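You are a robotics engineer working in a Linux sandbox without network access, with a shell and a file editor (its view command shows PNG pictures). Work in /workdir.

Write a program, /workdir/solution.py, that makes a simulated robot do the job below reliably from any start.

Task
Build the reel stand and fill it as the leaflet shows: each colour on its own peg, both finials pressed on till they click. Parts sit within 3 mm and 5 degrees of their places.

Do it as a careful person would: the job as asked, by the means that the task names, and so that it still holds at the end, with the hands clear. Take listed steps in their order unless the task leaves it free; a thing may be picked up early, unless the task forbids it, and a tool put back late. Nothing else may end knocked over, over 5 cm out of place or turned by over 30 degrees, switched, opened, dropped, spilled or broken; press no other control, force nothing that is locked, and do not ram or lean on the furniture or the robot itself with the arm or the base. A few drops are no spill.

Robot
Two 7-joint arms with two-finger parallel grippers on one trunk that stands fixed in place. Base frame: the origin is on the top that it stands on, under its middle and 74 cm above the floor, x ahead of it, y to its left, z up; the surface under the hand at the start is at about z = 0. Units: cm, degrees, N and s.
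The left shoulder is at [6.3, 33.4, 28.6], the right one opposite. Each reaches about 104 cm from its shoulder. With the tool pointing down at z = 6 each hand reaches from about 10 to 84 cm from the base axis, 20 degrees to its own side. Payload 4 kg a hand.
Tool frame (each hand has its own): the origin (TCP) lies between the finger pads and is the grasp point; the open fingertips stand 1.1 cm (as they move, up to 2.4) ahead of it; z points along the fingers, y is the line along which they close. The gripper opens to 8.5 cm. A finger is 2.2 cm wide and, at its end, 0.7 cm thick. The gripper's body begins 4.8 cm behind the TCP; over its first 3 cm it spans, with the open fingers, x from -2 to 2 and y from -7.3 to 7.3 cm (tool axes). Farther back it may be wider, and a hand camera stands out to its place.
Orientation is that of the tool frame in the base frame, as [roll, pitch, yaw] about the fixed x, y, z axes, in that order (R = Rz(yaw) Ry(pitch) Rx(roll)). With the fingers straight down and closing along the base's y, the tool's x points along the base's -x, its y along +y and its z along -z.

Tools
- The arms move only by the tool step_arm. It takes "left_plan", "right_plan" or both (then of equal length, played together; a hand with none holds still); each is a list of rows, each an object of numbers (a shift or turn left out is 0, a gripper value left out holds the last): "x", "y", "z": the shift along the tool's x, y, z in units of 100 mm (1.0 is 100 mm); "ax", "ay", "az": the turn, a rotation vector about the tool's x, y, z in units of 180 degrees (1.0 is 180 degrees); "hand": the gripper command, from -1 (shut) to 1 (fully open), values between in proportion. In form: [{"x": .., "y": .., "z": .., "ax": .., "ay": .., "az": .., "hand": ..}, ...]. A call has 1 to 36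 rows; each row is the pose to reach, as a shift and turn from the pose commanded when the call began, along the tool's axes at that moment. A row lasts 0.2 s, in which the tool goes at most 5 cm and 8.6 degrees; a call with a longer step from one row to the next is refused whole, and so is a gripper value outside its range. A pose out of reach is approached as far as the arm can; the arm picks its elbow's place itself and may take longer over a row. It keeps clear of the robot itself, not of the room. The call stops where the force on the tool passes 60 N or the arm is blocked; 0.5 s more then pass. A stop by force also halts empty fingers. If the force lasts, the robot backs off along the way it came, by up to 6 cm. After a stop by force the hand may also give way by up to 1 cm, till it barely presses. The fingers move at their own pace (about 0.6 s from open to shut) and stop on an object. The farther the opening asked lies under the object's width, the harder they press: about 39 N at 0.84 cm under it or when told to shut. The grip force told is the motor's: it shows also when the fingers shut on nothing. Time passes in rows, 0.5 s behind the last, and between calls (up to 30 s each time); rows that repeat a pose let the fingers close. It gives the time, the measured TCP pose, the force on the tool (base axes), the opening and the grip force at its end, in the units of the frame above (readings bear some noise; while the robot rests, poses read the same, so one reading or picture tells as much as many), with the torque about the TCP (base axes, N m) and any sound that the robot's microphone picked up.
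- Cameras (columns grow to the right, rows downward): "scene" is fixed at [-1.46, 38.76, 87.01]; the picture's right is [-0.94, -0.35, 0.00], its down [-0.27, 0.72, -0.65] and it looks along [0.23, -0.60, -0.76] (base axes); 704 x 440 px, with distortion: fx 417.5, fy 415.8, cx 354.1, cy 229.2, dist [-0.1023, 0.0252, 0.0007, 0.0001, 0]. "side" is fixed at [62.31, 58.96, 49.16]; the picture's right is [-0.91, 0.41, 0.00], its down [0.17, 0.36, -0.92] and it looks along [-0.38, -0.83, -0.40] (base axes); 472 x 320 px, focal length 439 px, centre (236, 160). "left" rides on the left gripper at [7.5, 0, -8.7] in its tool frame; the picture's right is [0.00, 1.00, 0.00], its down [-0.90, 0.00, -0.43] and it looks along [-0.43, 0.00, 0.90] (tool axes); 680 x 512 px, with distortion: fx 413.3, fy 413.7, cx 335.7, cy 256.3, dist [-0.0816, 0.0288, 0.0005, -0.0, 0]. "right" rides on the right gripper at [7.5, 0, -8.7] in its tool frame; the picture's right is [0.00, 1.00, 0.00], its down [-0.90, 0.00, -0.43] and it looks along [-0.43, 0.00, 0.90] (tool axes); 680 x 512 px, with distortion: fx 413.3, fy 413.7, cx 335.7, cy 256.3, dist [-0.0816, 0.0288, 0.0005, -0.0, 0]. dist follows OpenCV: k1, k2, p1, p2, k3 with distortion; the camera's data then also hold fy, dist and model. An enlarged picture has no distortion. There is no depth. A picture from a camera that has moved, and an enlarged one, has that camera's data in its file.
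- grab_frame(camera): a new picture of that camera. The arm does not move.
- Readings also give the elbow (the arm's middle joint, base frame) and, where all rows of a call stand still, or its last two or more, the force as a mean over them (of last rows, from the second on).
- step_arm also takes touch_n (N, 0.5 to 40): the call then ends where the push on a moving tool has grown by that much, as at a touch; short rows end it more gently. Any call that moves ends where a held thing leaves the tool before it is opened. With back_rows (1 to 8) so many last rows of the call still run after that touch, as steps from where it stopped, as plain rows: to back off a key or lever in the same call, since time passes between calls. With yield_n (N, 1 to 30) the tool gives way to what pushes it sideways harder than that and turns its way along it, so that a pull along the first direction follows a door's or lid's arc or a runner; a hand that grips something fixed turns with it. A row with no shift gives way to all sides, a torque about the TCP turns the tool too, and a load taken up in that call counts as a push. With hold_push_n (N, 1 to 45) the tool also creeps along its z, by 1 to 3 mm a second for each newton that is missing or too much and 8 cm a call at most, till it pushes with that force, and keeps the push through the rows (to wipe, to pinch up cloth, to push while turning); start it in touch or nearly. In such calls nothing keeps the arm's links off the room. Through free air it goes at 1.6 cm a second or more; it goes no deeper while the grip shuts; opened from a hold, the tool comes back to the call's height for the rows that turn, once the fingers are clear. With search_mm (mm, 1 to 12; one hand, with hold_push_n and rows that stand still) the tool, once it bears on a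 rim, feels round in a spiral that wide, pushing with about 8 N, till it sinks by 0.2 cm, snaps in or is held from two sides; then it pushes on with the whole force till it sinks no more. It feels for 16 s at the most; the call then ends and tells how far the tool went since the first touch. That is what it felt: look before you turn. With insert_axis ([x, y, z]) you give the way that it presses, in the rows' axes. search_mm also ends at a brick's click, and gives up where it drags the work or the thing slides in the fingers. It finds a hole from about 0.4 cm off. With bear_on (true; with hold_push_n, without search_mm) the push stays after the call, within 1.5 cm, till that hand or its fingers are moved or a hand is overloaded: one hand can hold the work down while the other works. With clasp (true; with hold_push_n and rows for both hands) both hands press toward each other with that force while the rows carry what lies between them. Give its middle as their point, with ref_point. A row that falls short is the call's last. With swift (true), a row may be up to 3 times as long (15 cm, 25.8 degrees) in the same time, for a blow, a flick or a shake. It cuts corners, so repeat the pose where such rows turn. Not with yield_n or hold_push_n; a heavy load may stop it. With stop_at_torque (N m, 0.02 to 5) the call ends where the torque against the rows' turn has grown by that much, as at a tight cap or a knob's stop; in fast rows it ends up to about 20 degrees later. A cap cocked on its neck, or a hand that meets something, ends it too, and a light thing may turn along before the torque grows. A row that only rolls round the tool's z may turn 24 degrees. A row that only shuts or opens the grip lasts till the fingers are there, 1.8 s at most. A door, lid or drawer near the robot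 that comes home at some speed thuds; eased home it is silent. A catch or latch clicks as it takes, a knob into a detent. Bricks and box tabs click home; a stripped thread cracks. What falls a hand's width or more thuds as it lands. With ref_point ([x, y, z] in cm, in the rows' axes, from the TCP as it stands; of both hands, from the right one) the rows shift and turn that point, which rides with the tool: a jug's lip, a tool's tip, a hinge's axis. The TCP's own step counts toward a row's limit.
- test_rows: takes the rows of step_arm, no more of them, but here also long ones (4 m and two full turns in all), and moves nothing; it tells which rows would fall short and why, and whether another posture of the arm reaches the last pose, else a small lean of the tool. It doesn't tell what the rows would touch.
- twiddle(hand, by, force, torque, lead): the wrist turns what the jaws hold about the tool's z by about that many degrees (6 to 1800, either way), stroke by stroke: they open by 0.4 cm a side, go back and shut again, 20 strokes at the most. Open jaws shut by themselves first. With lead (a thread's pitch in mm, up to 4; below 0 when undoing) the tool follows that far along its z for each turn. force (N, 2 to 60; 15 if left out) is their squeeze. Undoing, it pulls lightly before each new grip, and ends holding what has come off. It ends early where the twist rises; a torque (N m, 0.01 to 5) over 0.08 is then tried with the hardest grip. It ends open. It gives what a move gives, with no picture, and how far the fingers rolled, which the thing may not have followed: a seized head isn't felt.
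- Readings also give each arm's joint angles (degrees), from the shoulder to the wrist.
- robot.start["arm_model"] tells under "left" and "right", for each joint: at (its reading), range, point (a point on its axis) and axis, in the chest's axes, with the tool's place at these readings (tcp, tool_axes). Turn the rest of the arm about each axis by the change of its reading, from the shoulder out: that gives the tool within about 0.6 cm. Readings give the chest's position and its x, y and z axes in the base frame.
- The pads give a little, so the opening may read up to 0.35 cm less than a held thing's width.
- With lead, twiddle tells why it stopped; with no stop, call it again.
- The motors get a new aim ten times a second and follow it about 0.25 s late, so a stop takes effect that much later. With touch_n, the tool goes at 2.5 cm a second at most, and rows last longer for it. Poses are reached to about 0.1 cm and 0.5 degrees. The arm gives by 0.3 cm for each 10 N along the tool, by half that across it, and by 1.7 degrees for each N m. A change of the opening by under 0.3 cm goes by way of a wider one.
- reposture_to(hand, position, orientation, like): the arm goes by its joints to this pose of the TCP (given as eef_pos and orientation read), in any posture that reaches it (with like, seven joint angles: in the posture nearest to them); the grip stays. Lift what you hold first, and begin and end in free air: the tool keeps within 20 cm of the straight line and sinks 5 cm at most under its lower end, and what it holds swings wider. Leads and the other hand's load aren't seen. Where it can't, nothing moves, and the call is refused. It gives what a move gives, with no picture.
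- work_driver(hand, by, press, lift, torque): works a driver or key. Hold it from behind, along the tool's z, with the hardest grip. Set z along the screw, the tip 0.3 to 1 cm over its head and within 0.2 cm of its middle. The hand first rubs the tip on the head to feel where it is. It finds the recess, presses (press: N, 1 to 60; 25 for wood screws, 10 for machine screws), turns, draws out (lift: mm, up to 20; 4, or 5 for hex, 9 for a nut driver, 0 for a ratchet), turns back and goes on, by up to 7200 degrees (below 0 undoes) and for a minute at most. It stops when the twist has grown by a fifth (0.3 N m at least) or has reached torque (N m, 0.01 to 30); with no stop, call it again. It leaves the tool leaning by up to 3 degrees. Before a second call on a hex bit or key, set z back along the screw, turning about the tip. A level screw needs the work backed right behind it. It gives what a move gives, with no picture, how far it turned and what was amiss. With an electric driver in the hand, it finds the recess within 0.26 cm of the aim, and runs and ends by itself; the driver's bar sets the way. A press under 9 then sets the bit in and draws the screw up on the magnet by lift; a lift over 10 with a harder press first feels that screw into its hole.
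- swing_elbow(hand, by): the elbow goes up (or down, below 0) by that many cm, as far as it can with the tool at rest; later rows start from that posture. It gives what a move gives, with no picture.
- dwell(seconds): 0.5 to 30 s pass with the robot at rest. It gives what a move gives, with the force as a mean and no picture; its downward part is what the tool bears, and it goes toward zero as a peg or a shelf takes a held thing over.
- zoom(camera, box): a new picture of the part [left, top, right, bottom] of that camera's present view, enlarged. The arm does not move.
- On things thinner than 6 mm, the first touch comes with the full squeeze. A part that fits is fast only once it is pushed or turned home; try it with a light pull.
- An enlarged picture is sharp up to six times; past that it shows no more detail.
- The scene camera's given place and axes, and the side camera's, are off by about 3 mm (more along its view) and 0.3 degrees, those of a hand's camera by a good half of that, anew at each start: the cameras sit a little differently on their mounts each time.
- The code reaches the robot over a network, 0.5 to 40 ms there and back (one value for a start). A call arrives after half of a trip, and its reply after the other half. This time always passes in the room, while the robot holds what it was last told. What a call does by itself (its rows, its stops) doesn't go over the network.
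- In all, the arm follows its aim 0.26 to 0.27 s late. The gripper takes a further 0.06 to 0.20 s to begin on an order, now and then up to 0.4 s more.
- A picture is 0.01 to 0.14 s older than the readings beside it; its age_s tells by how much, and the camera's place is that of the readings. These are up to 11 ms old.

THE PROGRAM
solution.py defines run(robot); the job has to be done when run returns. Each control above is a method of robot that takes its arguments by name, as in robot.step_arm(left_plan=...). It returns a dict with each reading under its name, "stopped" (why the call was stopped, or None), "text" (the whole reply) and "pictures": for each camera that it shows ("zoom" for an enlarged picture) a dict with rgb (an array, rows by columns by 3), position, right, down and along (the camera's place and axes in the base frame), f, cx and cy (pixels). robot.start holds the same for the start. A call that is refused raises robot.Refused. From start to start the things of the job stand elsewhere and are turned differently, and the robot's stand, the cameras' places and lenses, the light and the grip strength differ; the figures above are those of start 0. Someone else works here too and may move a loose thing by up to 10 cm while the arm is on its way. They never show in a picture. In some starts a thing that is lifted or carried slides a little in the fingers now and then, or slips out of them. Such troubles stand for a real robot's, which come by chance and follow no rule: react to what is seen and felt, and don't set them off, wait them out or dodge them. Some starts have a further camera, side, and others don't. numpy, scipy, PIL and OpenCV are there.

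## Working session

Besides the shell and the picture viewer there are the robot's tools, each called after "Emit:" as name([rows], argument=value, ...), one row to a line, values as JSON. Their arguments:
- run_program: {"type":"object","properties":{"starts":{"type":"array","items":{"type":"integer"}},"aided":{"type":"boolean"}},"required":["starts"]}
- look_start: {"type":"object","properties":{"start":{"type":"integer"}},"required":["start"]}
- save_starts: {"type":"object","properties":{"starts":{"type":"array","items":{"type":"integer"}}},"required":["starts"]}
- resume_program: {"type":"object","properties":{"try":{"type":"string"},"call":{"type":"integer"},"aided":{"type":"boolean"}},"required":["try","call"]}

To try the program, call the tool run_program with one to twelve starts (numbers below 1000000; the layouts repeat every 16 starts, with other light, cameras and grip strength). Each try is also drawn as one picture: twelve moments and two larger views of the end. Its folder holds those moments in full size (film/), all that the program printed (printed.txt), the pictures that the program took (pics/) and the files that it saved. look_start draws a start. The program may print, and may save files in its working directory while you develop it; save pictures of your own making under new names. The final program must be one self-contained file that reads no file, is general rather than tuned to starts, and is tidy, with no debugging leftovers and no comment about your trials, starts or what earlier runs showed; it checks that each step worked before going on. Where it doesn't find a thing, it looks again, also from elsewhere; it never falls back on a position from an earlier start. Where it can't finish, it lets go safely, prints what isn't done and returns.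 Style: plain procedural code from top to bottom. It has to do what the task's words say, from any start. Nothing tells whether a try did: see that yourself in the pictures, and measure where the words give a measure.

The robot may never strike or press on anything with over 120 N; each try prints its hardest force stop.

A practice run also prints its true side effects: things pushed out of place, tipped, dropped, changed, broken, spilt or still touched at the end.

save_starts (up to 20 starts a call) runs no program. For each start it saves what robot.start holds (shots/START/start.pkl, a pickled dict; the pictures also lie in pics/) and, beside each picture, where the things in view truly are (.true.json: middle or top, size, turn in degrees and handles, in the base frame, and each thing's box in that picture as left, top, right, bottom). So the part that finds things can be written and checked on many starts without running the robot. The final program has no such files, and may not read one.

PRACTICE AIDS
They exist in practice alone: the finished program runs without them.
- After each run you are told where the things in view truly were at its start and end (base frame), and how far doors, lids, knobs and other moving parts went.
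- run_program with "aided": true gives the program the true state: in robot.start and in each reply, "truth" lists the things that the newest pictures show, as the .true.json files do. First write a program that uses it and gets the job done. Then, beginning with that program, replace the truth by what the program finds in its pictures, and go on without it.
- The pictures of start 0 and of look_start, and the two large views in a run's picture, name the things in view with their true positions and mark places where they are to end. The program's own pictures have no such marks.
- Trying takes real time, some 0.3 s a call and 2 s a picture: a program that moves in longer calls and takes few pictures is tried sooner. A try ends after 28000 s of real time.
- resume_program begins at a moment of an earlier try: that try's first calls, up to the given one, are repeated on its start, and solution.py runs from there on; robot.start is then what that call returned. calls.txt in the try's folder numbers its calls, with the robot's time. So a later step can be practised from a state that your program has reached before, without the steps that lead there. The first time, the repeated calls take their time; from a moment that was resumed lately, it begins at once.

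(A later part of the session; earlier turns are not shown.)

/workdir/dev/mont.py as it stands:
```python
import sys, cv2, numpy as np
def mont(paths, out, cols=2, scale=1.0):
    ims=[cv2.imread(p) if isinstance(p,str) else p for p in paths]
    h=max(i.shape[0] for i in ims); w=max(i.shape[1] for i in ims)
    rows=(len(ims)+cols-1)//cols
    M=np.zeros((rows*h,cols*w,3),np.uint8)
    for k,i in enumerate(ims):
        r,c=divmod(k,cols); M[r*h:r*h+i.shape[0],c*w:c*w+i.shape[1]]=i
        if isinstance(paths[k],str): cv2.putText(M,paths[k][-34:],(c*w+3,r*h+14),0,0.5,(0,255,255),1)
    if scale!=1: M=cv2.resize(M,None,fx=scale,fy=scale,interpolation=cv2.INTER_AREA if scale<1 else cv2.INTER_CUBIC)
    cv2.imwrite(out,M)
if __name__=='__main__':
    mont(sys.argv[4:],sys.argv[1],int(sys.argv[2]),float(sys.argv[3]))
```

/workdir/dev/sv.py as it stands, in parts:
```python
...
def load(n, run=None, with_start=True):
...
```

View /workdir/view/p.png

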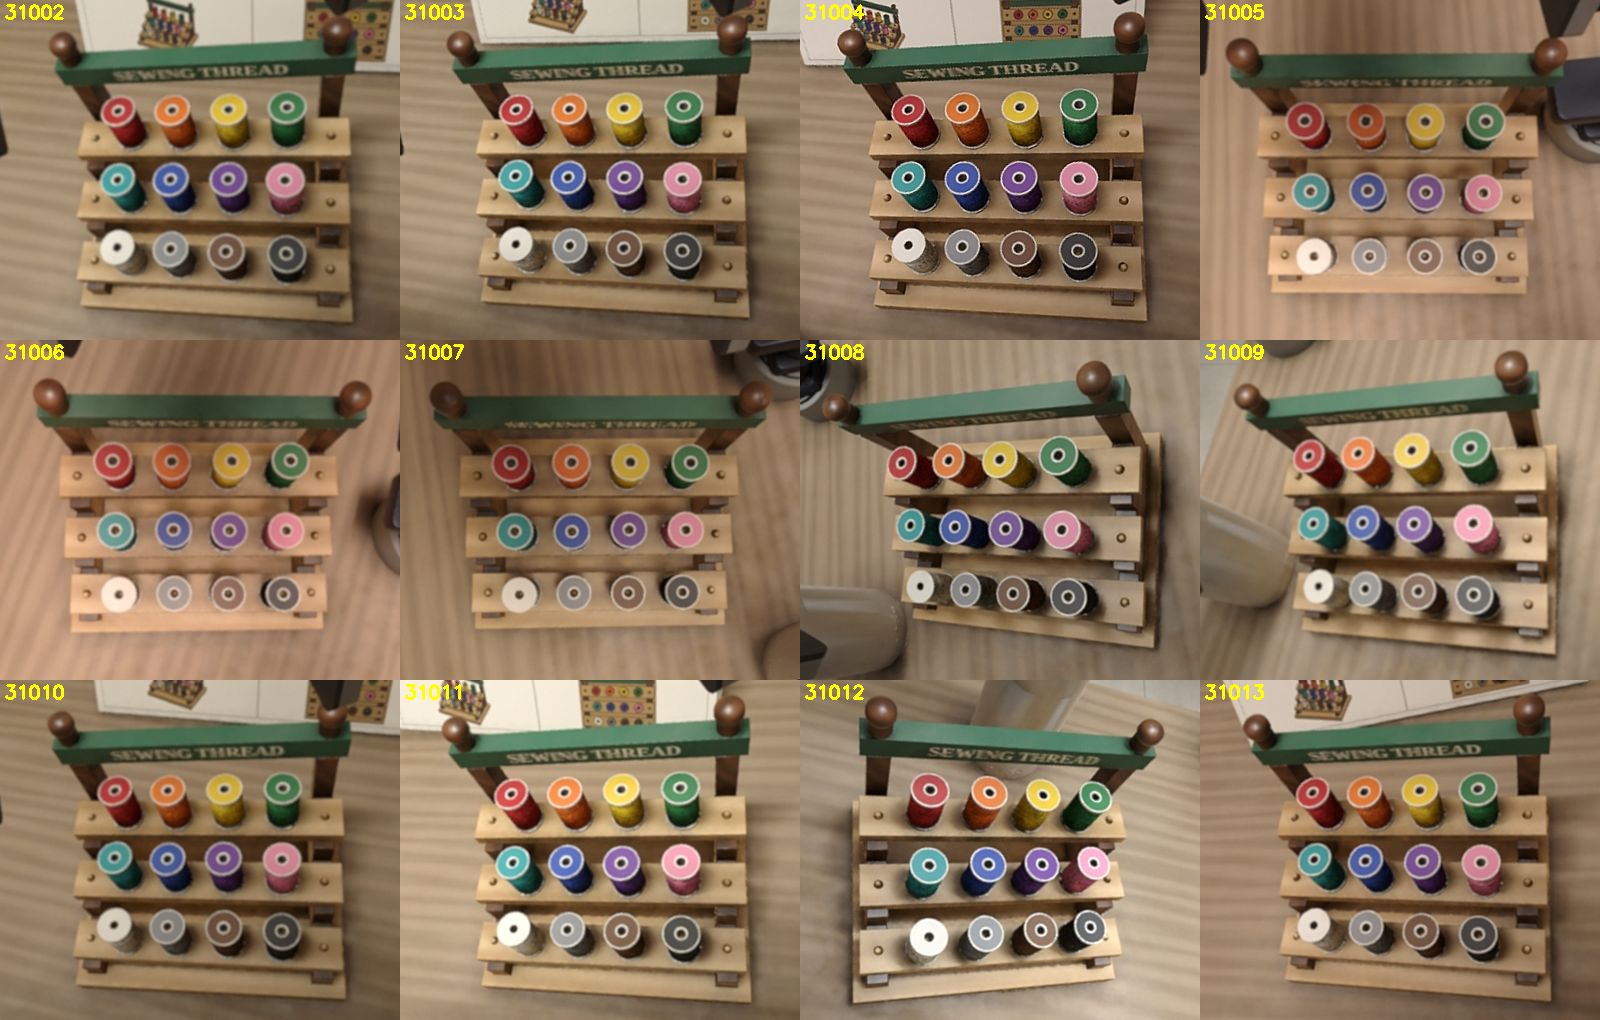

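```bash
cd /workdir/dev && python3 - <<'E'
import glob,json
F=sorted(glob.glob('../runs/020_start31011/pics/*.json'),key=lambda f:int(f.split('/')[-1].split('_')[0]))
print(' '.join('%s%s'%(f.split('/')[-1][:-5].replace('_left','l').replace('_right','r'),str([round(x) for x in json.load(open(f))['position']]).replace(' ','')) for f in F if int(f.split('/')[-1].split('_')[0])>800))
E
```

```text
806r[65,-45,22] 813r[65,-45,13] 825r[30,-4,24] 829r[30,-4,22] 834r[30,-4,18] 838r[30,-4,27] 846r[44,7,22] 852r[44,6,13] 860r[38,7,37] 864r[38,7,32] 869r[38,8,28] 873r[38,8,37] 883r[26,-44,22] 889r[26,-44,13] 905r[44,-14,48] 912r[60,-29,46] 933l[25,-23,46] 957r[31,6,48] 977l[53,4,46] 983l[38,-17,46] 1002r[47,-29,46] 1008r[55,-43,49] 1017r[49,-55,46] 1023r[28,-48,49] 1035r[31,-38,46] 1053l[27,-19,46] 1062l[12,-14,46] 1084r[15,12,46] 1104l[32,-1,48] 1124r[55,0,49] 1135r[46,1,46] 1140r[50,9,46] 1151r[27,-48,15] 1157r[27,-48,6] 1168r[44,-2,27] 1172r[43,-3,24] 1177r[43,-3,23] 1182r[43,-2,22] 1186r[43,-2,30] 1194r[45,-14,48] 1201r[61,-29,46] 1208r[29,-29,46] 1219r[22,15,46] 1241l[40,1,48] 1249l[20,-12,46] 1271r[26,-48,49] 1282r[38,-34,46] 1301l[19,-25,49] 1307l[37,-15,48] 1326r[57,-40,49] 1330r[58,-40,49] 1338r[38,-20,20] 1344r[39,-20,11] 1349r[42,-24,19] 1356r[42,-24,23] 1362r[47,-19,48] 1370r[56,-41,46] 1377r[31,-35,46] 1406l[40,-31,23] 1414l[39,-31,23] 1437r[45,-30,48] 1444r[61,-45,46] 1464l[29,-20,48] 1488r[40,-19,17] 1494r[40,-19,8] 1504r[49,-33,19] 1511r[49,-33,23] 1520r[54,-28,21] 1526r[54,-28,12] 1533r[40,-6,32] 1537r[40,-6,30] 1542r[40,-6,28] 1546r[40,-6,37] 1565l[30,3,48] 1573l[40,-19,46] 1579l[14,-12,46]
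```

```bash
cd /workdir && P=runs/020_start31011/pics && python3 dev/mont.py view/q.png 3 0.75 $P/905_right.png $P/912_right.png $P/933_left.png $P/1338_right.png $P/1356_right.png $P/1406_left.png
```

```text
(no output)
```

View /workdir/view/q.png

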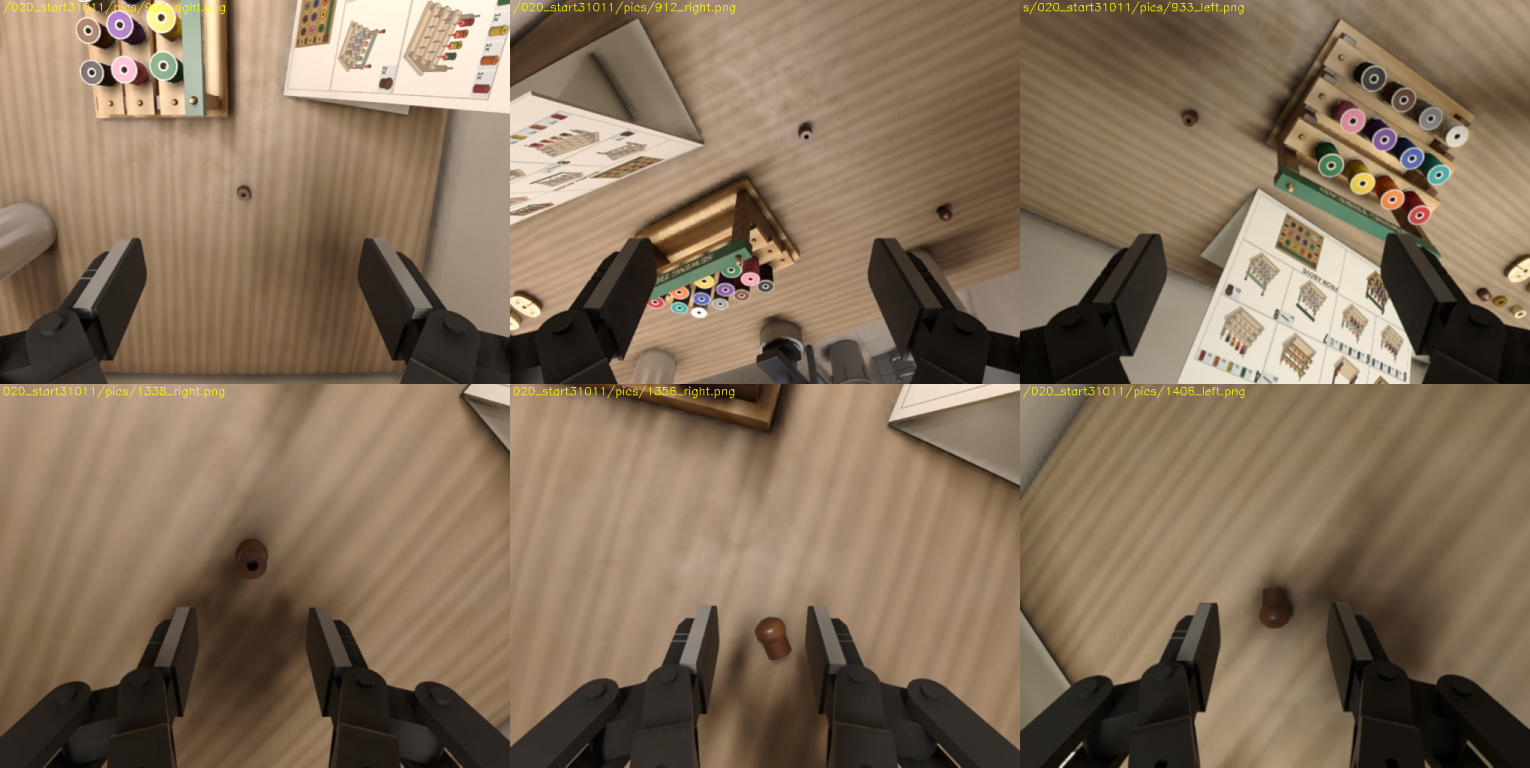

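```bash
cd /workdir; ls; wc -l solution.py src/*; cmp solution.py runs/020_start31002/solution.py && echo same; sed -n 1,330p solution.py
```

```text
dev
pics
runs
shots
solution.py
src
start0
view
  1837 solution.py
    71 src/10_geometry.py
   146 src/15_parts.py
   379 src/20_arms.py
   233 src/30_pictures.py
   377 src/40_finding.py
   151 src/50_survey.py
   145 src/60_planning.py
   168 src/70_handling.py
   171 src/80_begin.py
  3678 total
same
"""Builds the reel stand and fills it as its leaflet shows.

Lengths are in cm and angles in degrees; a pose is a 4 x 4 matrix. The parts are found in the hand
cameras' pictures by fitting their edges, every grasp and way is checked against a model of the arms
and of the room, and every step is checked by sight before the next one begins.
"""
import cv2
import numpy as np
from scipy.optimize import linear_sum_assignment
from scipy.spatial.distance import cdist
from scipy.spatial.transform import Rotation

# ------------------------------------------------------------------------------------------ poses


def shift(x=0.0, y=0.0, z=0.0):
    pose = np.eye(4)
    pose[:3, 3] = x, y, z
    return pose


def turn(x=0.0, y=0.0, z=0.0):
    """The pose turned by this rotation vector."""
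    pose = np.eye(4)
    pose[:3, :3] = cv2.Rodrigues(np.radians([x, y, z]))[0]
    return pose


def swung(pose, yaw):
    """The pose turned about the upright through its origin."""
    return shift(*pose[:3, 3]) @ turn(z=yaw) @ shift(*-pose[:3, 3]) @ pose


def inverse(pose):
    return np.linalg.inv(pose)


def carry(pose, points):
    return np.asarray(points, float) @ pose[:3, :3].T + pose[:3, 3]


def unit(vectors):
    return vectors / (np.linalg.norm(vectors, axis=-1, keepdims=True) + 1e-12)


def wrap(angle):
    return (angle + 180) % 360 - 180


def bearing(x, y):
    return np.degrees(np.arctan2(y, x))


def turn_of(pose):
    return Rotation.from_matrix(pose[:3, :3]).as_rotvec(degrees=True)


def angle_between(a, b):
    return np.degrees(np.arccos(np.clip(np.sum(unit(np.asarray(a)) * unit(np.asarray(b)), -1), -1, 1)))


def gap_between(a, b):
    return np.linalg.norm(a[:3, 3] - b[:3, 3])


def blend(a, b, share):
    """The pose that lies this share of the straight way from a to b."""
    step = inverse(a) @ b
    return a @ shift(*share * step[:3, 3]) @ turn(*share * turn_of(step))


# ------------------------------------------------------------------------------------------ parts
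# A solid is (middle, half sizes, 1 for an upright cylinder or 0 for a box). An edge sample is (point,
# direction, radius, shade): with a radius it stands for the outline of a round thing about that point,
# and its shade tells which side is the lighter one, if that is known; with half a shade both may be alike.
# The stand's x runs to the right and its y to the back, as seen from its front.

# The reels in the leaflet's order, by rows from the top left, each with its label's tint: the logarithms
# of red over green, of blue over green, and of its brightness over that of the reel's white rim.
TINTS = {"red": (0.96, -0.04, -0.66), "orange": (0.62, -0.68, -0.46), "yellow": (0.18, -1.02, -0.3),
         "green": (-0.49, -0.43, -0.68), "teal": (-0.73, -0.03, -0.53), "blue": (-0.16, 0.54, -0.64),
         "purple": (0.39, 0.55, -0.54), "pink": (0.45, 0.12, -0.15), "white": (0.05, -0.06, 0.0),
         "grey": (0.05, -0.06, -0.3), "brown": (0.36, -0.29, -0.78), "black": (0.05, -0.06, -1.0)}
SLOT_X, SLOT_FLOOR, BASE_TOP = 10.5, 1.0, 1.8
STEPS = ((4.0, 7.6), (-1.0, 5.1), (-6.0, 2.6))
POST_Y, POST_TOP, PIN_TOP, PIN_LENGTH = 7.5, 13.55, 16.8, 1.6
PEGS_X = (-6.9, -2.3, 2.3, 6.9)
RAIL_TOP, PEG_TOP, BAR_TOP, REEL_TOP = 1.2, 4.4, 2.2, 4.4


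def box(x0, x1, y0, y1, z0, z1):
    return [(x0 + x1) / 2, (y0 + y1) / 2, (z0 + z1) / 2, (x1 - x0) / 2, (y1 - y0) / 2, (z1 - z0) / 2, 0]


def cylinder(x, y, radius, z0, z1):
    return [x, y, (z0 + z1) / 2, radius, radius, (z1 - z0) / 2, 1]


def line(a, b, spacing=0.4, radius=0.0, shade=0):
    a, b = np.array(a, float), np.array(b, float)
    count = max(2, int(round(np.linalg.norm(b - a) / spacing)))
    return np.array([[*a + (i + 0.5) / count * (b - a), *unit(b - a), radius, shade] for i in range(count)])


def oblong(x0, x1, y0, y1, z, shade=0):
    corners = [(x0, y0, z), (x1, y0, z), (x1, y1, z), (x0, y1, z)]
    return np.vstack([line(corners[i - 1], corners[i], 0.5 if size > 6 else 0.25, shade=shade)
                      for i, size in enumerate((y1 - y0, x1 - x0) * 2)])


def ring(x, y, z, radius, count, shade=0, bulge=0.0):
    return np.array([[x + radius * np.cos(a), y + radius * np.sin(a), z, -np.sin(a), np.cos(a), 0, bulge, shade]
                     for a in np.arange(count) * 2 * np.pi / count])


def rod(x, y, radius, z0, z1):
    return np.vstack([line((x, y, z0), (x, y, z1), 0.25, side * radius) for side in (-1, 1)])


def peg(x, y, radius, z0, z1):
    return np.vstack([rod(x, y, radius, z0, z1 - 0.2), ring(x, y, z0, radius, 8), ring(x, y, z1, radius - 0.1, 8)])


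def ball(z, radius, count):
    slopes, angles = np.linspace(-0.95, 0.95, count), 2.39996 * np.arange(count)
    return np.array([[0, 0, z, np.sqrt(1 - s * s) * np.cos(a), np.sqrt(1 - s * s) * np.sin(a), s, radius, 0]
                     for s, a in zip(slopes, angles)])


def both_faces(edges, top):
    """These edges of a part, and their like on its underside."""
    return np.vstack([edges, edges * [1, 1, -1, 1, 1, 1, 1, -1] + [0, 0, top, 0, 0, 0, 0, 0]])


def slat(half, top, bore):
    face = [oblong(-11.99, 11.99, -half, half, top)] + [ring(x, 0, top, bore, 12, -1) for x in (-SLOT_X, SLOT_X)]
    return np.vstack([both_faces(np.vstack(face), top)]
                     + [line((x, y, 0), (x, y, top)) for x in (-11.99, 11.99) for y in (-half, half)])


SOLIDS = {
    "base": np.array([box(-12.5, 12.5, -9.7, 9.7, 0, BASE_TOP)]),
    "leaflet": np.array([box(x + 0.6, 16, -20.9, 20.9, 0, 1.73 * x + 1) for x in np.arange(0, 15.5, 1.25)]),
    "cheek": np.array([box(-0.885, 0.885, y - 2.5, 8.5, 0, z) for y, z in STEPS]
                      + [box(-0.885, 0.885, 6.5, 8.5, 0, POST_TOP), cylinder(0, POST_Y, 0.3, POST_TOP, PIN_TOP - 0.15)]
                      + [cylinder(0, y, 0.3, z, z + PIN_LENGTH - 0.15) for y, z in STEPS]),
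    "rail": np.array([box(-12, 12, -1.8, 1.8, 0, RAIL_TOP)]
                     + [cylinder(x, 0, 0.275, RAIL_TOP, PEG_TOP - 0.15) for x in PEGS_X]),
    "bar": np.array([box(-12, 12, -0.9, 0.9, 0, BAR_TOP)]),
    "reel": np.array([cylinder(0, 0, 1.37, 0, REEL_TOP)]
                     + [cylinder(0, 0, 1.43, z, z + 0.22) for z in (0, REEL_TOP - 0.22)]),
    "finial": np.array([cylinder(0, 0, 0.89, 0, 2.38), cylinder(0, 0, 1.06, 1.55, 2.05),
                        cylinder(0, 0, 0.5, 2.3, 2.64)]),
}
PROFILE = ([(8.5, 0), (-8.5, 0)] + [(y + end, z) for y, z in STEPS[::-1] for end in (-2.5, 2.5)]
           + [(6.5, POST_TOP), (8.5, POST_TOP)])
EDGES = {
    "base": np.vstack([oblong(-12.47, 12.47, -9.67, 9.67, BASE_TOP, 1)]
                      + [oblong(x - 0.98, x + 0.98, -8.57, 8.57, BASE_TOP, -1) for x in (-SLOT_X, SLOT_X)]),
    "leaflet": np.vstack([line((0, -21, 0.2), (0, 21, 0.2), 0.6, shade=-1)]
                         + [line((0, y, 0.2), (9, y, 15.8), 0.8) for y in (-21, 21)]),
    "cheek": np.vstack([line((x, *PROFILE[i - 1]), (x, *PROFILE[i])) for i in range(10) for x in (-0.875, 0.875)]
                       + [line((-0.8, *PROFILE[i]), (0.8, *PROFILE[i]), 0.25) for i in (0, 1, 2, 4, 6, 8, 9)]
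                       + [peg(0, y, 0.3, z, z + PIN_LENGTH) for y, z in STEPS]
                       + [peg(0, POST_Y, 0.3, POST_TOP, PIN_TOP)]),
    "rail": np.vstack([slat(1.79, RAIL_TOP, 0.375)] + [peg(x, 0, 0.275, RAIL_TOP, PEG_TOP) for x in PEGS_X]),
    "bar": slat(0.897, BAR_TOP, 0.39),
    "reel": np.vstack([ring(0, 0, z, 1.29, 40, 1, 0.17) for z in (0.1, REEL_TOP - 0.1)] + [rod(0, 0, 1.375, 0.5, 3.9)]
                      + [both_faces(ring(0, 0, z, radius, count, shade), REEL_TOP) for z, radius, count, shade in
                         ((REEL_TOP, 1.34, 20, -0.5), (REEL_TOP, 0.515, 12, 0.5), (REEL_TOP, 0.37, 16, -1),
                          (0.33, 1.38, 28, -0.5))]),
    "finial": np.vstack([ball(1.8, 1.1, 60), ring(0, 0, 0, 0.89, 32), rod(0, 0, 0.9, 0.1, 1.1)]),
}
# The edges of the fully open fingers, in the tool's frame.
FINGER_EDGES = np.vstack([line((x0, side * y0, z0), (x1, side * y1, z1), 0.1) for side in (-1, 1)
                          for x0, x1, y0, y1, z0, z1 in
                          ((1.06, 1.06, 4.42, 4.88, 0.838, 0.838), (1.06, 1.06, 4.5, 4.88, -2.577, -2.577),
                           (1.06, 1.06, 4.95, 4.95, -2.4, 0.7), (-1.06, -1.06, 4.241, 4.241, -2.3, 0.6),
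                           (-0.7, 0.7, 4.286, 4.286, 1.19, 1.19))])

COUNTS = {"base": 1, "leaflet": 1, "cheek": 2, "rail": 3, "bar": 1, "reel": 12, "finial": 2}
ROUND = ("reel", "finial")
# The moves that leave a part looking the same.
SPINS = [turn(z=spin) for spin in range(0, 360, 15)]
TWINS = {"cheek": np.array(SPINS[:1]), "rail": np.array(SPINS[::12]), "bar": np.array(SPINS[::12]),
         "reel": np.array(SPINS + [shift(z=REEL_TOP) @ turn(x=180) @ spin for spin in SPINS]),
         "finial": np.array(SPINS)}


def fill(solids):
    """Balls (middle, radius) that fill these solids."""
    balls = []
    for solid in solids:
        radius = solid[3:6].min()
        spans = [np.linspace(radius - half, half - radius, int(np.ceil((half - radius) / max(0.7, radius / 2))) + 1)
                 for half in solid[3:6]]
        offsets = np.stack(np.meshgrid(*spans), -1).reshape(-1, 3)
        balls += [[*solid[:3] + offset, radius] for offset in offsets
                  if not solid[6] or np.hypot(*offset[:2]) + radius < solid[3] + 0.01]
    return np.array(balls)


BALLS = {kind: fill(solids) for kind, solids in SOLIDS.items()}
BALLS["finial"] = np.array([[0, 0, 0.89, 0.89], [0, 0, 1.8, 1.09]])


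def resting(kind, attitude, level=0.0):
    """The pose of a part turned like this, with its middle over the origin and its lowest point at this level."""
    middles, corners = carry(attitude, BALLS[kind][:, :3]), carry(attitude, EDGES[kind][:, :3])
    x, y, _ = (middles.min(0) + middles.max(0)) / 2
    return shift(-x, -y, level - min(corners[:, 2].min(), (middles[:, 2] - BALLS[kind][:, 3]).min())) @ attitude


def misfit(kind, pose, goal):
    """How far any point of a part at this pose is from where it would be at the goal."""
    points = BALLS[kind][:, :3]
    return min(np.linalg.norm(carry(pose @ twin, points) - carry(goal, points), axis=1).max() for twin in TWINS[kind])


# ------------------------------------------------------------------------------------------ arm model

SIDES = {"left": 1, "right": -1}
OTHER = {"left": "right", "right": "left"}
UPPER_ARM, FOREARM, HAND_LENGTH, FULL_OPENING = 42.08, 31.44, 30.95, 8.5
JOINT_LOW = np.array([-165, -35, -170, 14, -120, 14, -167])
JOINT_HIGH = np.array([165, 110, 170, 141, 120, 113, 167])
DOWNWARD = turn(x=180)
MOUNT = shift(7.5, 0, -8.7) @ turn(y=-25.5) @ turn(z=90)
TRUNK = np.array([cylinder(0, 0, 6.0, 0, 11), box(-11, 5, -4, 4, 6, 13), cylinder(-1, 0, 3.5, 0, 100)]
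                 + [solid for y in (-33, 33) for solid in
                    (cylinder(6, y, 5.0, 0, 22), cylinder(6, y, 7.5, 21, 34), box(0, 6, y - 2.8, y + 2.8, 2, 11))])

# A small step in each of a pose's polar numbers (see to_polar).
POLAR_STEP = np.array([2.5, 2, 2, 5, 5, 6])

# What is known of the arms, of the parts (each lost, loose, held or placed), and of the room around them: the walls
# seen, bounds in place of those not seen, room that hasn't been looked at, and where the kit ends on the left.
ARMS, THINGS, WORLD = {}, [], {}


def shoulder(hand):
    return np.array([6.0, 33.0 * SIDES[hand], 28.6])


def tool_pose(point, heading, pitch=0.0):
    """The tool with its camera toward heading; with a pitch of 25 the camera looks straight down."""
    return shift(*point) @ turn(z=heading) @ turn(y=-pitch) @ DOWNWARD


def backed_off(pose, height):
    """The tool's pose drawn back upward, along the faces that it grips."""
    return shift(*height * unit([0, 0, 1] - pose[2, 1] * pose[:3, 1])) @ pose


def postures(hand, poses):
    """Joint angles, elbows and wrists for these tool poses, with the elbow up."""
    wrist = poses[:, :3, 3] - HAND_LENGTH * poses[:, :3, 2]
    reach = wrist - shoulder(hand)
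    length = np.linalg.norm(reach, axis=1)
    bend = np.arccos(np.clip((length ** 2 - UPPER_ARM ** 2 - FOREARM ** 2) / (2 * UPPER_ARM * FOREARM), -1, 1))
    swing = np.arctan2(reach[:, 1], reach[:, 0])
    lean = np.arccos(reach[:, 2] / length) - np.arctan2(FOREARM * np.sin(bend), UPPER_ARM + FOREARM * np.cos(bend))
    outward, up = np.c_[np.cos(swing), np.sin(swing), 0 * swing], np.array([0, 0, 1.0])
    elbow = shoulder(hand) + UPPER_ARM * (np.sin(lean)[:, None] * outward + np.cos(lean)[:, None] * up)
    along = np.sin(lean + bend)[:, None] * outward + np.cos(lean + bend)[:, None] * up
    across = np.cross(up, outward)
    rest = np.stack([np.cross(across, along), across, along], 1) @ poses[:, :3, :3]
    side = SIDES[hand]
    joints = np.c_[-side * swing, lean, 0 * swing, bend, side * np.arctan2(rest[:, 1, 2], rest[:, 0, 2]),
                   np.arccos(np.clip(rest[:, 2, 2], -1, 1)), side * np.arctan2(-rest[:, 2, 1], rest[:, 2, 0])]
    return np.degrees(joints), elbow, wrist


def joint_room(hand, poses):
    """For each pose, how many degrees the tightest joint has left."""
    joints = postures(hand, poses)[0]
    return np.minimum(joints - JOINT_LOW, JOINT_HIGH - joints).min(1)


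def fingertip(opening):
    """How far the fingertips stand ahead of the tool's origin."""
    return np.sqrt(5.715 ** 2 - (opening / 2 - 0.5) ** 2) - 3.16


def finger_balls(opening):
    """The fingers and the palm as balls (middle, radius) in the tool's frame."""
    half, tip = opening / 2, fingertip(opening)
    finger = [[x, half + 0.35, tip - z, 0.35] for x in (-0.8, 0, 0.8) for z in np.linspace(0.3, 3.4, 6)]
    finger += [[x, half + 0.95, tip - z, 0.4] for x in (-0.4, 0.4) for z in np.linspace(1.0, 3.6, 5)]
    for x in (-1, 0, 1):
        finger += [[0.7 * x, half + y, tip - z, 0.7] for y, z in ((0.7, 4.4), (1.7, 4.9))]
        for s in np.linspace(0, 1, 5):
            finger.append([(0.7 + 0.6 * s) * x, (half + 2.6) * (1 - s) + 6.2 * s, tip - 5.2 - 4.5 * s, 0.75])
            finger.append([(0.9 + 0.4 * s) * x, (half + 0.4) * (1 - s) + 1.4 * s, tip - 5.6 - 4.0 * s, 0.7])
    finger = np.array(finger)
    palm = [[0, y, z, 1.7] for y, z in ((-0.8, -6.5), (0.8, -6.5), (-2.6, -8.5), (2.6, -8.5))]
    return np.vstack([finger, finger * [1, -1, 1, 1], palm])


HAND_BALLS = np.array([[0, 0, -z, 4.7] for z in (12.5, 16, 20, 24)]
                      + [[-4.2, y, -z, 1.7] for y in (-0.8, 0.8) for z in (9.2, 11.4)]
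                      + [[8.1, 0, -10, 2.7], [5.3, 0, -11.4, 1.5], [0, 0, -28, 6], [0, 0, -31, 7]]
                      + [[5.6, y, -15.5, 3.6] for y in (-2.2, 2.2)])


def carried_balls(pose, balls):
    return np.c_[carry(pose, balls[:, :3]), balls[:, 3]]


def link_middles(hand, elbows, wrists):
    shares = np.linspace(0, 1, 7)[1:, None, None]
    return np.concatenate([shoulder(hand) + shares[2:] * (elbows - shoulder(hand)),
                           elbows + shares * (wrists - elbows)]).swapaxes(0, 1)


def arm_balls(hand, pose=None):
    """The whole arm with its tool at this pose, or as it stands now."""
    elbows = ARMS[hand]["elbow"][None] if pose is None else postures(hand, pose[None])[1]
    pose = hand_pose(hand) if pose is None else pose
    links = link_middles(hand, elbows, carry(pose, [[0, 0, -HAND_LENGTH]]))[0]
    gripper = np.vstack([HAND_BALLS, [[0, y, z, 3.5] for y in (-4, 4) for z in (-1, -6)]])
    return np.vstack([np.c_[links, np.full(len(links), 6.5)], carried_balls(pose, gripper)])


def distance_to(pose, solids, points):
    """The distance of each point from the nearest of these solids."""
    local = (points - pose[:3, 3]) @ pose[:3, :3]
    nearest = np.full(points.shape[:-1], np.inf)
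    for solid in solids:
        x, y, z = (np.abs(local[..., i] - solid[i]) for i in range(3))
```

```bash
cd /workdir; sed -n 330,720p solution.py
```

```text
        x, y, z = (np.abs(local[..., i] - solid[i]) for i in range(3))
        outside = [np.hypot(x, y) - solid[3], z - solid[5]] if solid[6] else [x - solid[3], y - solid[4], z - solid[5]]
        distance = np.sqrt(sum(np.maximum(o, 0) ** 2 for o in outside)) + np.minimum(np.maximum.reduce(outside), 0)
        nearest = np.minimum(nearest, distance)
    return nearest


def bodies(but=()):
    """Pose and solids of every part that stands or lies somewhere."""
    return [(thing["pose"], SOLIDS[thing["kind"]]) for thing in THINGS
            if thing["state"] in ("loose", "placed") and not any(thing is one for one in but)]


def held_bodies():
    return [(hand_pose(hand) @ arm["holds"]["in_hand"], SOLIDS[arm["holds"]["kind"]])
            for hand, arm in ARMS.items() if arm["holds"] is not None]


def obstacles(but=()):
    """All that hands and loads keep clear of, apart from the arms."""
    trunk = [(np.eye(4), solid[None]) for solid in TRUNK]
    return bodies(but) + WORLD["walls"] + WORLD["bounds"] + WORLD["unknown"] + trunk


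def clearance(hand, poses, opening, load=None, but=()):
    """For each pose, how near arm, hand and load come to anything (6 at most)."""
    balls = np.vstack([finger_balls(opening), HAND_BALLS] + ([] if load is None else [load]))
    _, elbows, wrists = postures(hand, poses)
    links = link_middles(hand, elbows, wrists)
    points = np.concatenate([balls[:, :3] @ poses[:, :3, :3].swapaxes(1, 2) + poses[:, None, :3, 3], links], 1)
    radii = np.broadcast_to(np.r_[balls[:, 3], np.full(links.shape[1], 6.5)], points.shape[:2])
    gaps = np.where((radii > 0.45) | (points[..., 2] < radii), np.minimum(points[..., 2] - radii, 6.0), 6.0)
    other_arm = [(np.eye(4), np.array([cylinder(x, y, r, z - 0.8 * r, z + 0.8 * r)]))
                 for x, y, z, r in arm_balls(OTHER[hand]) if OTHER[hand] not in but]
    for pose, solids in obstacles(but) + other_arm:
        middles, spans = carry(pose, solids[:, :3]), solids[:, 3:6] @ np.abs(pose[:3, :3]).T
        low, high, slack = (middles - spans).min(0), (middles + spans).max(0), radii + gaps.min(1, keepdims=True)
        near = np.logical_and.reduce([(points[..., i] + slack > low[i]) & (points[..., i] - slack < high[i])
                                      for i in range(3)])
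        gaps[near] = np.minimum(gaps[near], distance_to(pose, solids, points[near]) - radii[near])
    return gaps.min(1)


# ------------------------------------------------------------------------------------------ moving


class Slipped(Exception):
    """The held part has left the fingers of the hand that is named."""


def note(reply):
    """Takes the readings of a reply into what is known of the arms and of what they hold."""
    for hand, arm in ARMS.items():
        arm["reading"] = shift(*reply[hand + "_eef_pos"])
        arm["reading"][:3, :3] = Rotation.from_euler("xyz", reply[hand + "_orientation"], degrees=True).as_matrix()
        arm.update(joints=np.array(reply[hand + "_joint angles"]), elbow=np.array(reply[hand + "_elbow"]),
                   opening=reply[hand + "_grip_width"])
    for hand, arm in ARMS.items():
        thing = arm["holds"]
        if thing is not None and "snap" in str(reply.get("heard")):
            thing["clicked"] = True
        if thing is not None and arm["opening"] < 0.8:
            thing.update(state="lost", pose=hand_pose(hand) @ thing["in_hand"], failed=[])
            arm.update(holds=None, aim=arm["reading"])
            raise Slipped(hand)
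    return reply


def hand_pose(hand):
    """The tool's pose in the frame in which its camera sees the parts."""
    return shift(*-ARMS[hand]["bias"]) @ ARMS[hand]["reading"]


def follow(robot, hand, poses, opening=None, **options):
    """Moves through these poses, one to a row, and gives the last reply."""
    arm = ARMS[hand]
    for first in range(0, len(poses), 36):
        rows = []
        for pose in poses[first:first + 36]:
            aim = shift(*arm["bias"]) @ pose
            step = inverse(arm["aim"]) @ aim
            numbers = np.r_[step[:3, 3] / 10, turn_of(step) / 180]
            rows.append(dict(zip(("x", "y", "z", "ax", "ay", "az"), numbers.tolist())))
            if opening is not None:
                rows[-1]["hand"] = float(np.clip(2 * opening / FULL_OPENING - 1, -1, 1))
        reply = note(robot.step_arm(**{hand + "_plan": rows}, **options))
        short = gap_between(aim, arm["reading"]) > 1.5 or np.linalg.norm(turn_of(inverse(aim) @ arm["reading"])) > 4
        if reply["stopped"] or short:
            arm["aim"] = arm["reading"]
            break
        arm["aim"] = aim
    return reply


def aimed_pose(hand):
    return shift(*-ARMS[hand]["bias"]) @ ARMS[hand]["aim"]


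def paced(poses, pace):
    """Rows along a chain of poses that start and end gently and go pace cm a row at most."""
    costs = [max(gap_between(a, b) / pace, np.linalg.norm(turn_of(inverse(a) @ b)) / min(8.0, 4 * pace))
             for a, b in zip(poses, poses[1:])]
    marks = np.r_[0, np.cumsum(np.array(costs) + 1e-6)]
    count = 1
    while True:
        speeds = np.minimum(1, np.minimum(np.arange(count) + 0.7, np.arange(count)[::-1] + 0.5) / 3)
        if speeds.sum() >= marks[-1]:
            break
        count += 1
    places = np.interp(np.cumsum(speeds) / speeds.sum() * marks[-1], marks, np.arange(len(marks)))
    before = np.minimum(places.astype(int), len(poses) - 2)
    return [blend(poses[i], poses[i + 1], place - i) for i, place in zip(before, places)]


def glide(robot, hand, goal, pace=2.0, **options):
    """Moves straight to the goal."""
    return follow(robot, hand, paced([aimed_pose(hand), goal], pace), **options)


def set_opening(robot, hand, opening):
    return follow(robot, hand, [aimed_pose(hand)] * 3, opening)


def settle(robot, hand, goal, swing=60):
    """Goes to a near pose by the joints, which ends more exactly than rows do and keeps the elbow up.

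    The joints swing by so many degrees at most toward that posture. False if the arm is stopped or falls short.
    """
    arm = ARMS[hand]
    aim = shift(*arm["bias"]) @ goal
    ahead = postures(hand, aim[None])[0][0] - arm["joints"]
    like = arm["joints"] + ahead * min(1, swing / np.abs(ahead).max())
    try:
        reply = note(robot.reposture_to(
            hand=hand, position=aim[:3, 3].tolist(), like=like.tolist(),
            orientation=Rotation.from_matrix(aim[:3, :3]).as_euler("xyz", degrees=True).tolist()))
        arm["aim"] = arm["reading"] if reply["stopped"] else aim
    except robot.Refused:
        glide(robot, hand, goal, 1.0)
    return np.allclose(arm["aim"], aim, atol=1e-4)


def to_polar(hand, pose, last_joint):
    """A pose as bearing and distance from the arm's foot, height, two tilts, and spin as the wrist counts it."""
    x, y, _ = pose[:3, 3] - shoulder(hand)
    local = turn(z=-bearing(x, y)) @ pose
    tilt = unit(np.cross([0, 0, -1.0], local[:3, 2])) * angle_between([0, 0, -1.0], local[:3, 2])
    spin = bearing(*(turn(*-tilt) @ local)[:2, 0])
    near = -SIDES[hand] * last_joint
    return np.array([bearing(x, y), np.hypot(x, y), pose[2, 3], tilt[0], tilt[1], near + wrap(spin - near)])


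def from_polar(hand, polars):
    foot = shift(*shoulder(hand)[:2])
    return np.array([foot @ turn(z=swing) @ shift(out, 0, z) @ turn(*tilt) @ turn(z=spin) @ DOWNWARD
                     for swing, out, z, *tilt, spin in polars])


def polar_ends(hand, goal):
    return (to_polar(hand, aimed_pose(hand), ARMS[hand]["joints"][6]),
            to_polar(hand, goal, postures(hand, goal[None])[0][0, 6]))


def polar_line(a, b, least=0):
    return np.linspace(a, b, int(max(np.abs((b - a) / POLAR_STEP).max(), least)) + 2)


def load_balls(hand):
    thing = ARMS[hand]["holds"]
    return None if thing is None else carried_balls(thing["in_hand"], BALLS[thing["kind"]])


def way_by(hand, a, b, rise, bulge, least_room):
    """Polar legs (up, over, down) from a to b, so high over the lower one as far as the arm reaches that."""
    over, low = polar_line(a, b, abs(bulge)), min(a[2], b[2])
    over[:, 1] += bulge * np.sin(np.linspace(0, np.pi, len(over)))
    over[:, 2] = np.maximum(over[:, 2], low + rise)
    floors = np.r_[a[2], np.full(len(over) - 2, low), b[2]]
    for _ in range(30):
        tight = (joint_room(hand, from_polar(hand, over)) < least_room) & (over[:, 2] > floors)
        if not tight.any():
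            break
        over[tight, 2] = np.maximum(over[tight, 2] - 1.5, floors[tight])
    return [polar_line(a, over[0]), over, polar_line(over[-1], b)]


def winding_way(a, b, hints, free):
    """Polar legs from a to b, if any. A tree of free lines grows from each, around the hints, till the two meet.

    The longer that takes, the less room is asked for.
    """
    def toward(polar, aim):
        polars = polar_line(polar, aim)
        return polars[np.r_[free(polars[1:], 1 - count / 1600), False].argmin()]

    trees, random = [[[a]], [[b]]], np.random.default_rng(0)
    for count in range(800):
        aim, tips = random.normal(random.choice(hints), random.choice((0, 2, 6, 12)) * POLAR_STEP), []
        for tree in trees[::(-1) ** count]:
            chain = min(tree, key=lambda chain: np.linalg.norm((chain[-1] - aim) / POLAR_STEP))
            aim = toward(chain[-1], aim)
            tree.append(chain + [aim])
            tips.append(aim)
        if np.allclose(*tips):
            corners, legs = trees[0][-1] + trees[1][-1][-2::-1], [polar_line(a, a)]
            while len(corners) > 1:
                reached = max([1] + [i for i, corner in enumerate(corners)
                                     if np.allclose(toward(corners[0], corner), corner)])
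                legs.append(polar_line(corners[0], corners[reached]))
                corners = corners[reached:]
            return legs + [polar_line(b, b)]
    return []


def plan_way(hand, goal, opening):
    """The legs of the plainest way to the goal that keeps well clear of things; none if there is no way."""
    def free(polars, care):
        poses, steps = from_polar(hand, polars), np.abs((polars[:, None] - [a, b]) / POLAR_STEP).max(2)
        needed = care * np.minimum((end_gaps + 0.1 * steps).min(1), 2.3) - 0.3
        return (joint_room(hand, poses) > least_room) & (clearance(hand, poses, opening, load) > needed)

    start, load, (a, b) = aimed_pose(hand), load_balls(hand), polar_ends(hand, goal)
    end_gaps = clearance(hand, np.array([start, goal]), opening, load)
    least_gaps, least_room = np.minimum(end_gaps, 0.4) - 0.3, min(joint_room(hand, start[None])[0] - 1, -2)
    if end_gaps[1] < 0 or joint_room(hand, goal[None])[0] < least_room:
        return []
    detours = sorted((rise + abs(bulge), rise, bulge) for rise in range(0, 44, 4) for bulge in (0, 8, -8, 16, -16))
    best, best_cost, tried = None, np.inf, []
    for cost, rise, bulge in detours:
        if cost >= best_cost:
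            break
        legs = way_by(hand, a, b, rise, bulge, least_room)
        poses = from_polar(hand, np.concatenate(legs))
        tried += legs
        if joint_room(hand, poses).min() < least_room:
            continue
        gaps = clearance(hand, poses, opening, load)
        aside = np.linalg.norm(poses[:, None, :2, 3] - [start[:2, 3], goal[:2, 3]], axis=2)
        over = gaps[len(legs[0]):-len(legs[2])]
        cost += 4 * (np.maximum((4.0 if load is None else 3.0) - over, 0) ** 2).sum()
        if cost < best_cost and (gaps > np.minimum((least_gaps + 0.15 * aside).min(1), 0.5)).all():
            best, best_cost = legs, cost
    return [from_polar(hand, leg) for leg in best or winding_way(a, b, np.concatenate(tried), free)]


def stops_on(hand, leg, spacing):
    """Poses on a leg, so many cm apart at most, between which the joints swing so little that they stay near it."""
    swings = np.abs(np.diff(postures(hand, leg)[0], axis=0)).max(1)
    lengths = np.maximum(swings / 3.2, np.linalg.norm(np.diff(leg[:, :3, 3], axis=0), axis=1))
    return leg[1:][np.diff(np.cumsum(lengths) // spacing, append=-1) != 0]


def travel(robot, hand, goals, opening=None):
    """Goes to the first of the goals to which there is a free way. False if the arm doesn't arrive at one."""
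    for goal in goals:
        legs = plan_way(hand, goal, max(ARMS[hand]["opening"], opening or 0))
        if legs:
            up, *overs, down = legs
            stops = [stop for leg in overs for stop in stops_on(hand, leg, 10 if len(overs) == 1 else 6)]
            return (not follow(robot, hand, paced(up, 3.0), opening)["stopped"]
                    and all(settle(robot, hand, stop) for stop in stops)
                    and (gap_between(down[0], goal) < 0.05 or
                         not follow(robot, hand, paced(down, 3.0))["stopped"] and settle(robot, hand, goal))
                    and gap_between(hand_pose(hand), goal) < 0.5)
    return False


# ------------------------------------------------------------------------------------------ pictures


def make_view(hand, picture):
    told = shift(*picture["position"])
    told[:3, :3] = Rotation.from_matrix(np.c_[picture["right"], picture["down"], picture["along"]]).as_matrix()
    view = {"hand": hand, "rgb": np.ascontiguousarray(picture["rgb"], np.uint8), "told": told,
            "focal": np.array([picture["f"], picture.get("fy", picture["f"])]),
            "middle": np.array([picture["cx"], picture["cy"]]),
            "dist": np.array(picture.get("dist", np.zeros(5)), float),
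            "opening": ARMS[hand]["opening"], "other_arm": arm_balls(OTHER[hand])}
    return calibrated(view)


def calibrated(view):
    arm = ARMS[view["hand"]]
    view["camera"] = shift(*arm["offset"]) @ view["told"] @ arm["mount"]
    view["tool"] = shift(*arm["offset"]) @ view["told"] @ inverse(MOUNT)
    view["edges"] = None
    return view


def look(robot, hand):
    """A picture of this hand's camera, once the arm is at rest."""
    note(robot.dwell(seconds=0.5))
    view = make_view(hand, robot.grab_frame(camera=hand)["pictures"][hand])
    ARMS[hand]["bias"] = ARMS[hand]["reading"][:3, 3] - view["tool"][:3, 3]
    return view


def to_pixels(view, points):
    """Pixels of points given in the camera's frame."""
    depth = np.maximum(points[..., 2], 0.01)
    x, y = np.clip(points[..., 0] / depth, -3, 3), np.clip(points[..., 1] / depth, -3, 3)
    k1, k2, p1, p2, k3 = view["dist"]
    square = np.minimum(x * x + y * y, 1.6)
    gain = 1 + square * (k1 + square * (k2 + square * k3))
    return np.stack([x * gain + 2 * p1 * x * y + p2 * (square + 2 * x * x),
                     y * gain + p1 * (square + 2 * y * y) + 2 * p2 * x * y], -1) * view["focal"] + view["middle"]


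def project(view, points):
    return to_pixels(view, carry(inverse(view["camera"]), points))


def rays_through(view, pixels):
    lens = np.array([[view["focal"][0], 0, view["middle"][0]], [0, view["focal"][1], view["middle"][1]], [0, 0, 1]])
    flat = cv2.undistortPoints(np.vstack([pixels, [0, 0]]).astype(float)[:, None], lens, view["dist"])[:-1, 0]
    return np.c_[flat, np.ones(len(flat))] @ view["camera"][:3, :3].T


def in_picture(view, pixels, border=4):
    height, width = view["rgb"].shape[:2]
    return (pixels >= border).all(-1) & (pixels < np.array([width, height]) - 1 - border).all(-1)


def sample(image, pixels, method=cv2.INTER_LINEAR):
    grid = pixels.reshape(-1, pixels.shape[-2], 2).astype(np.float32)
    values = cv2.remap(image, grid, None, method, borderMode=cv2.BORDER_REPLICATE)
    return values.reshape(pixels.shape[:-1] + image.shape[2:]).astype(np.float32)


def behind_solids(eye, points, pose, solids, margin):
    """Which points these solids, grown by the margin, hide from the eye."""
    back = inverse(pose)
    start = carry(back, points)
    ray = carry(back, eye) - start
    ray = np.where(np.abs(ray) < 1e-9, 1e-9, ray)
    hidden = np.zeros(len(points), bool)
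    for solid in solids:
        offset, half = start - solid[:3], solid[3:6] + margin
        bounds = np.stack([(-half - offset) / ray, (half - offset) / ray])
        enter, leave = bounds.min(0).max(1), bounds.max(0).min(1)
        if solid[6]:
            a, b = (ray[:, :2] ** 2).sum(1), (ray[:, :2] * offset[:, :2]).sum(1)
            root = np.sqrt(np.maximum(b * b - a * ((offset[:, :2] ** 2).sum(1) - half[0] ** 2), 0))
            enter, leave = np.maximum(enter, (-b - root) / a), np.minimum(leave, (-b + root) / a)
        hidden |= np.maximum(enter, 0) < np.minimum(leave, 1)
    return hidden


def behind_balls(eye, points, balls):
    ray, middles = points - eye, balls[:, :3] - eye
    along, square = ray @ middles.T, (ray ** 2).sum(1)[:, None]
    share = np.clip(along / square, 0, 1)
    return ((middles ** 2).sum(1) - 2 * share * along + share ** 2 * square < balls[:, 3] ** 2).any(1)


def unhidden(eye, points, others, margin):
    """Which points none of these bodies hides from the eye."""
    shown = np.ones(len(points), bool)
    rays = unit(points - eye)
    for pose, solids in others:
        middles = carry(pose, solids[:, :3]) - eye
        middle = middles.mean(0)
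        size = (np.linalg.norm(middles - middle, axis=1) + np.linalg.norm(solids[:, 3:6] + margin, axis=1)).max()
        near = shown & (middle @ middle - (rays @ middle) ** 2 < size ** 2)
        if near.any():
            shown[near] = ~behind_solids(eye, points[near], pose, solids, margin)
    return shown


def in_sight(view, points, others, margin=0.04):
    """Which points lie in the picture and behind neither the robot nor the other bodies."""
    eye = view["camera"][:3, 3]
    fingers = carried_balls(view["tool"], finger_balls(view["opening"]) + [0, 0, 0, 0.13])
    shown = in_picture(view, project(view, points))
    shown[shown] = unhidden(eye, points[shown], others, margin)
    shown[shown] = unhidden(eye, points[shown], [(np.eye(4), TRUNK)], -0.5)
    shown[shown] = ~behind_balls(eye, points[shown], np.vstack([fingers, view["other_arm"]]))
    return shown


# ------------------------------------------------------------------------------------------ fitting edges


def edge_points(edges, pose):
    """Points and directions of edge samples in a camera's frame, given the part's pose in that frame."""
    points, directions = carry(pose, edges[:, :3]), edges[:, 3:6] @ pose[:3, :3].T
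    return points + edges[:, 6:7] * unit(np.cross(points, directions)), directions


def facing(edges, eye):
    """The edge samples for this eye, given in the part's frame.
```

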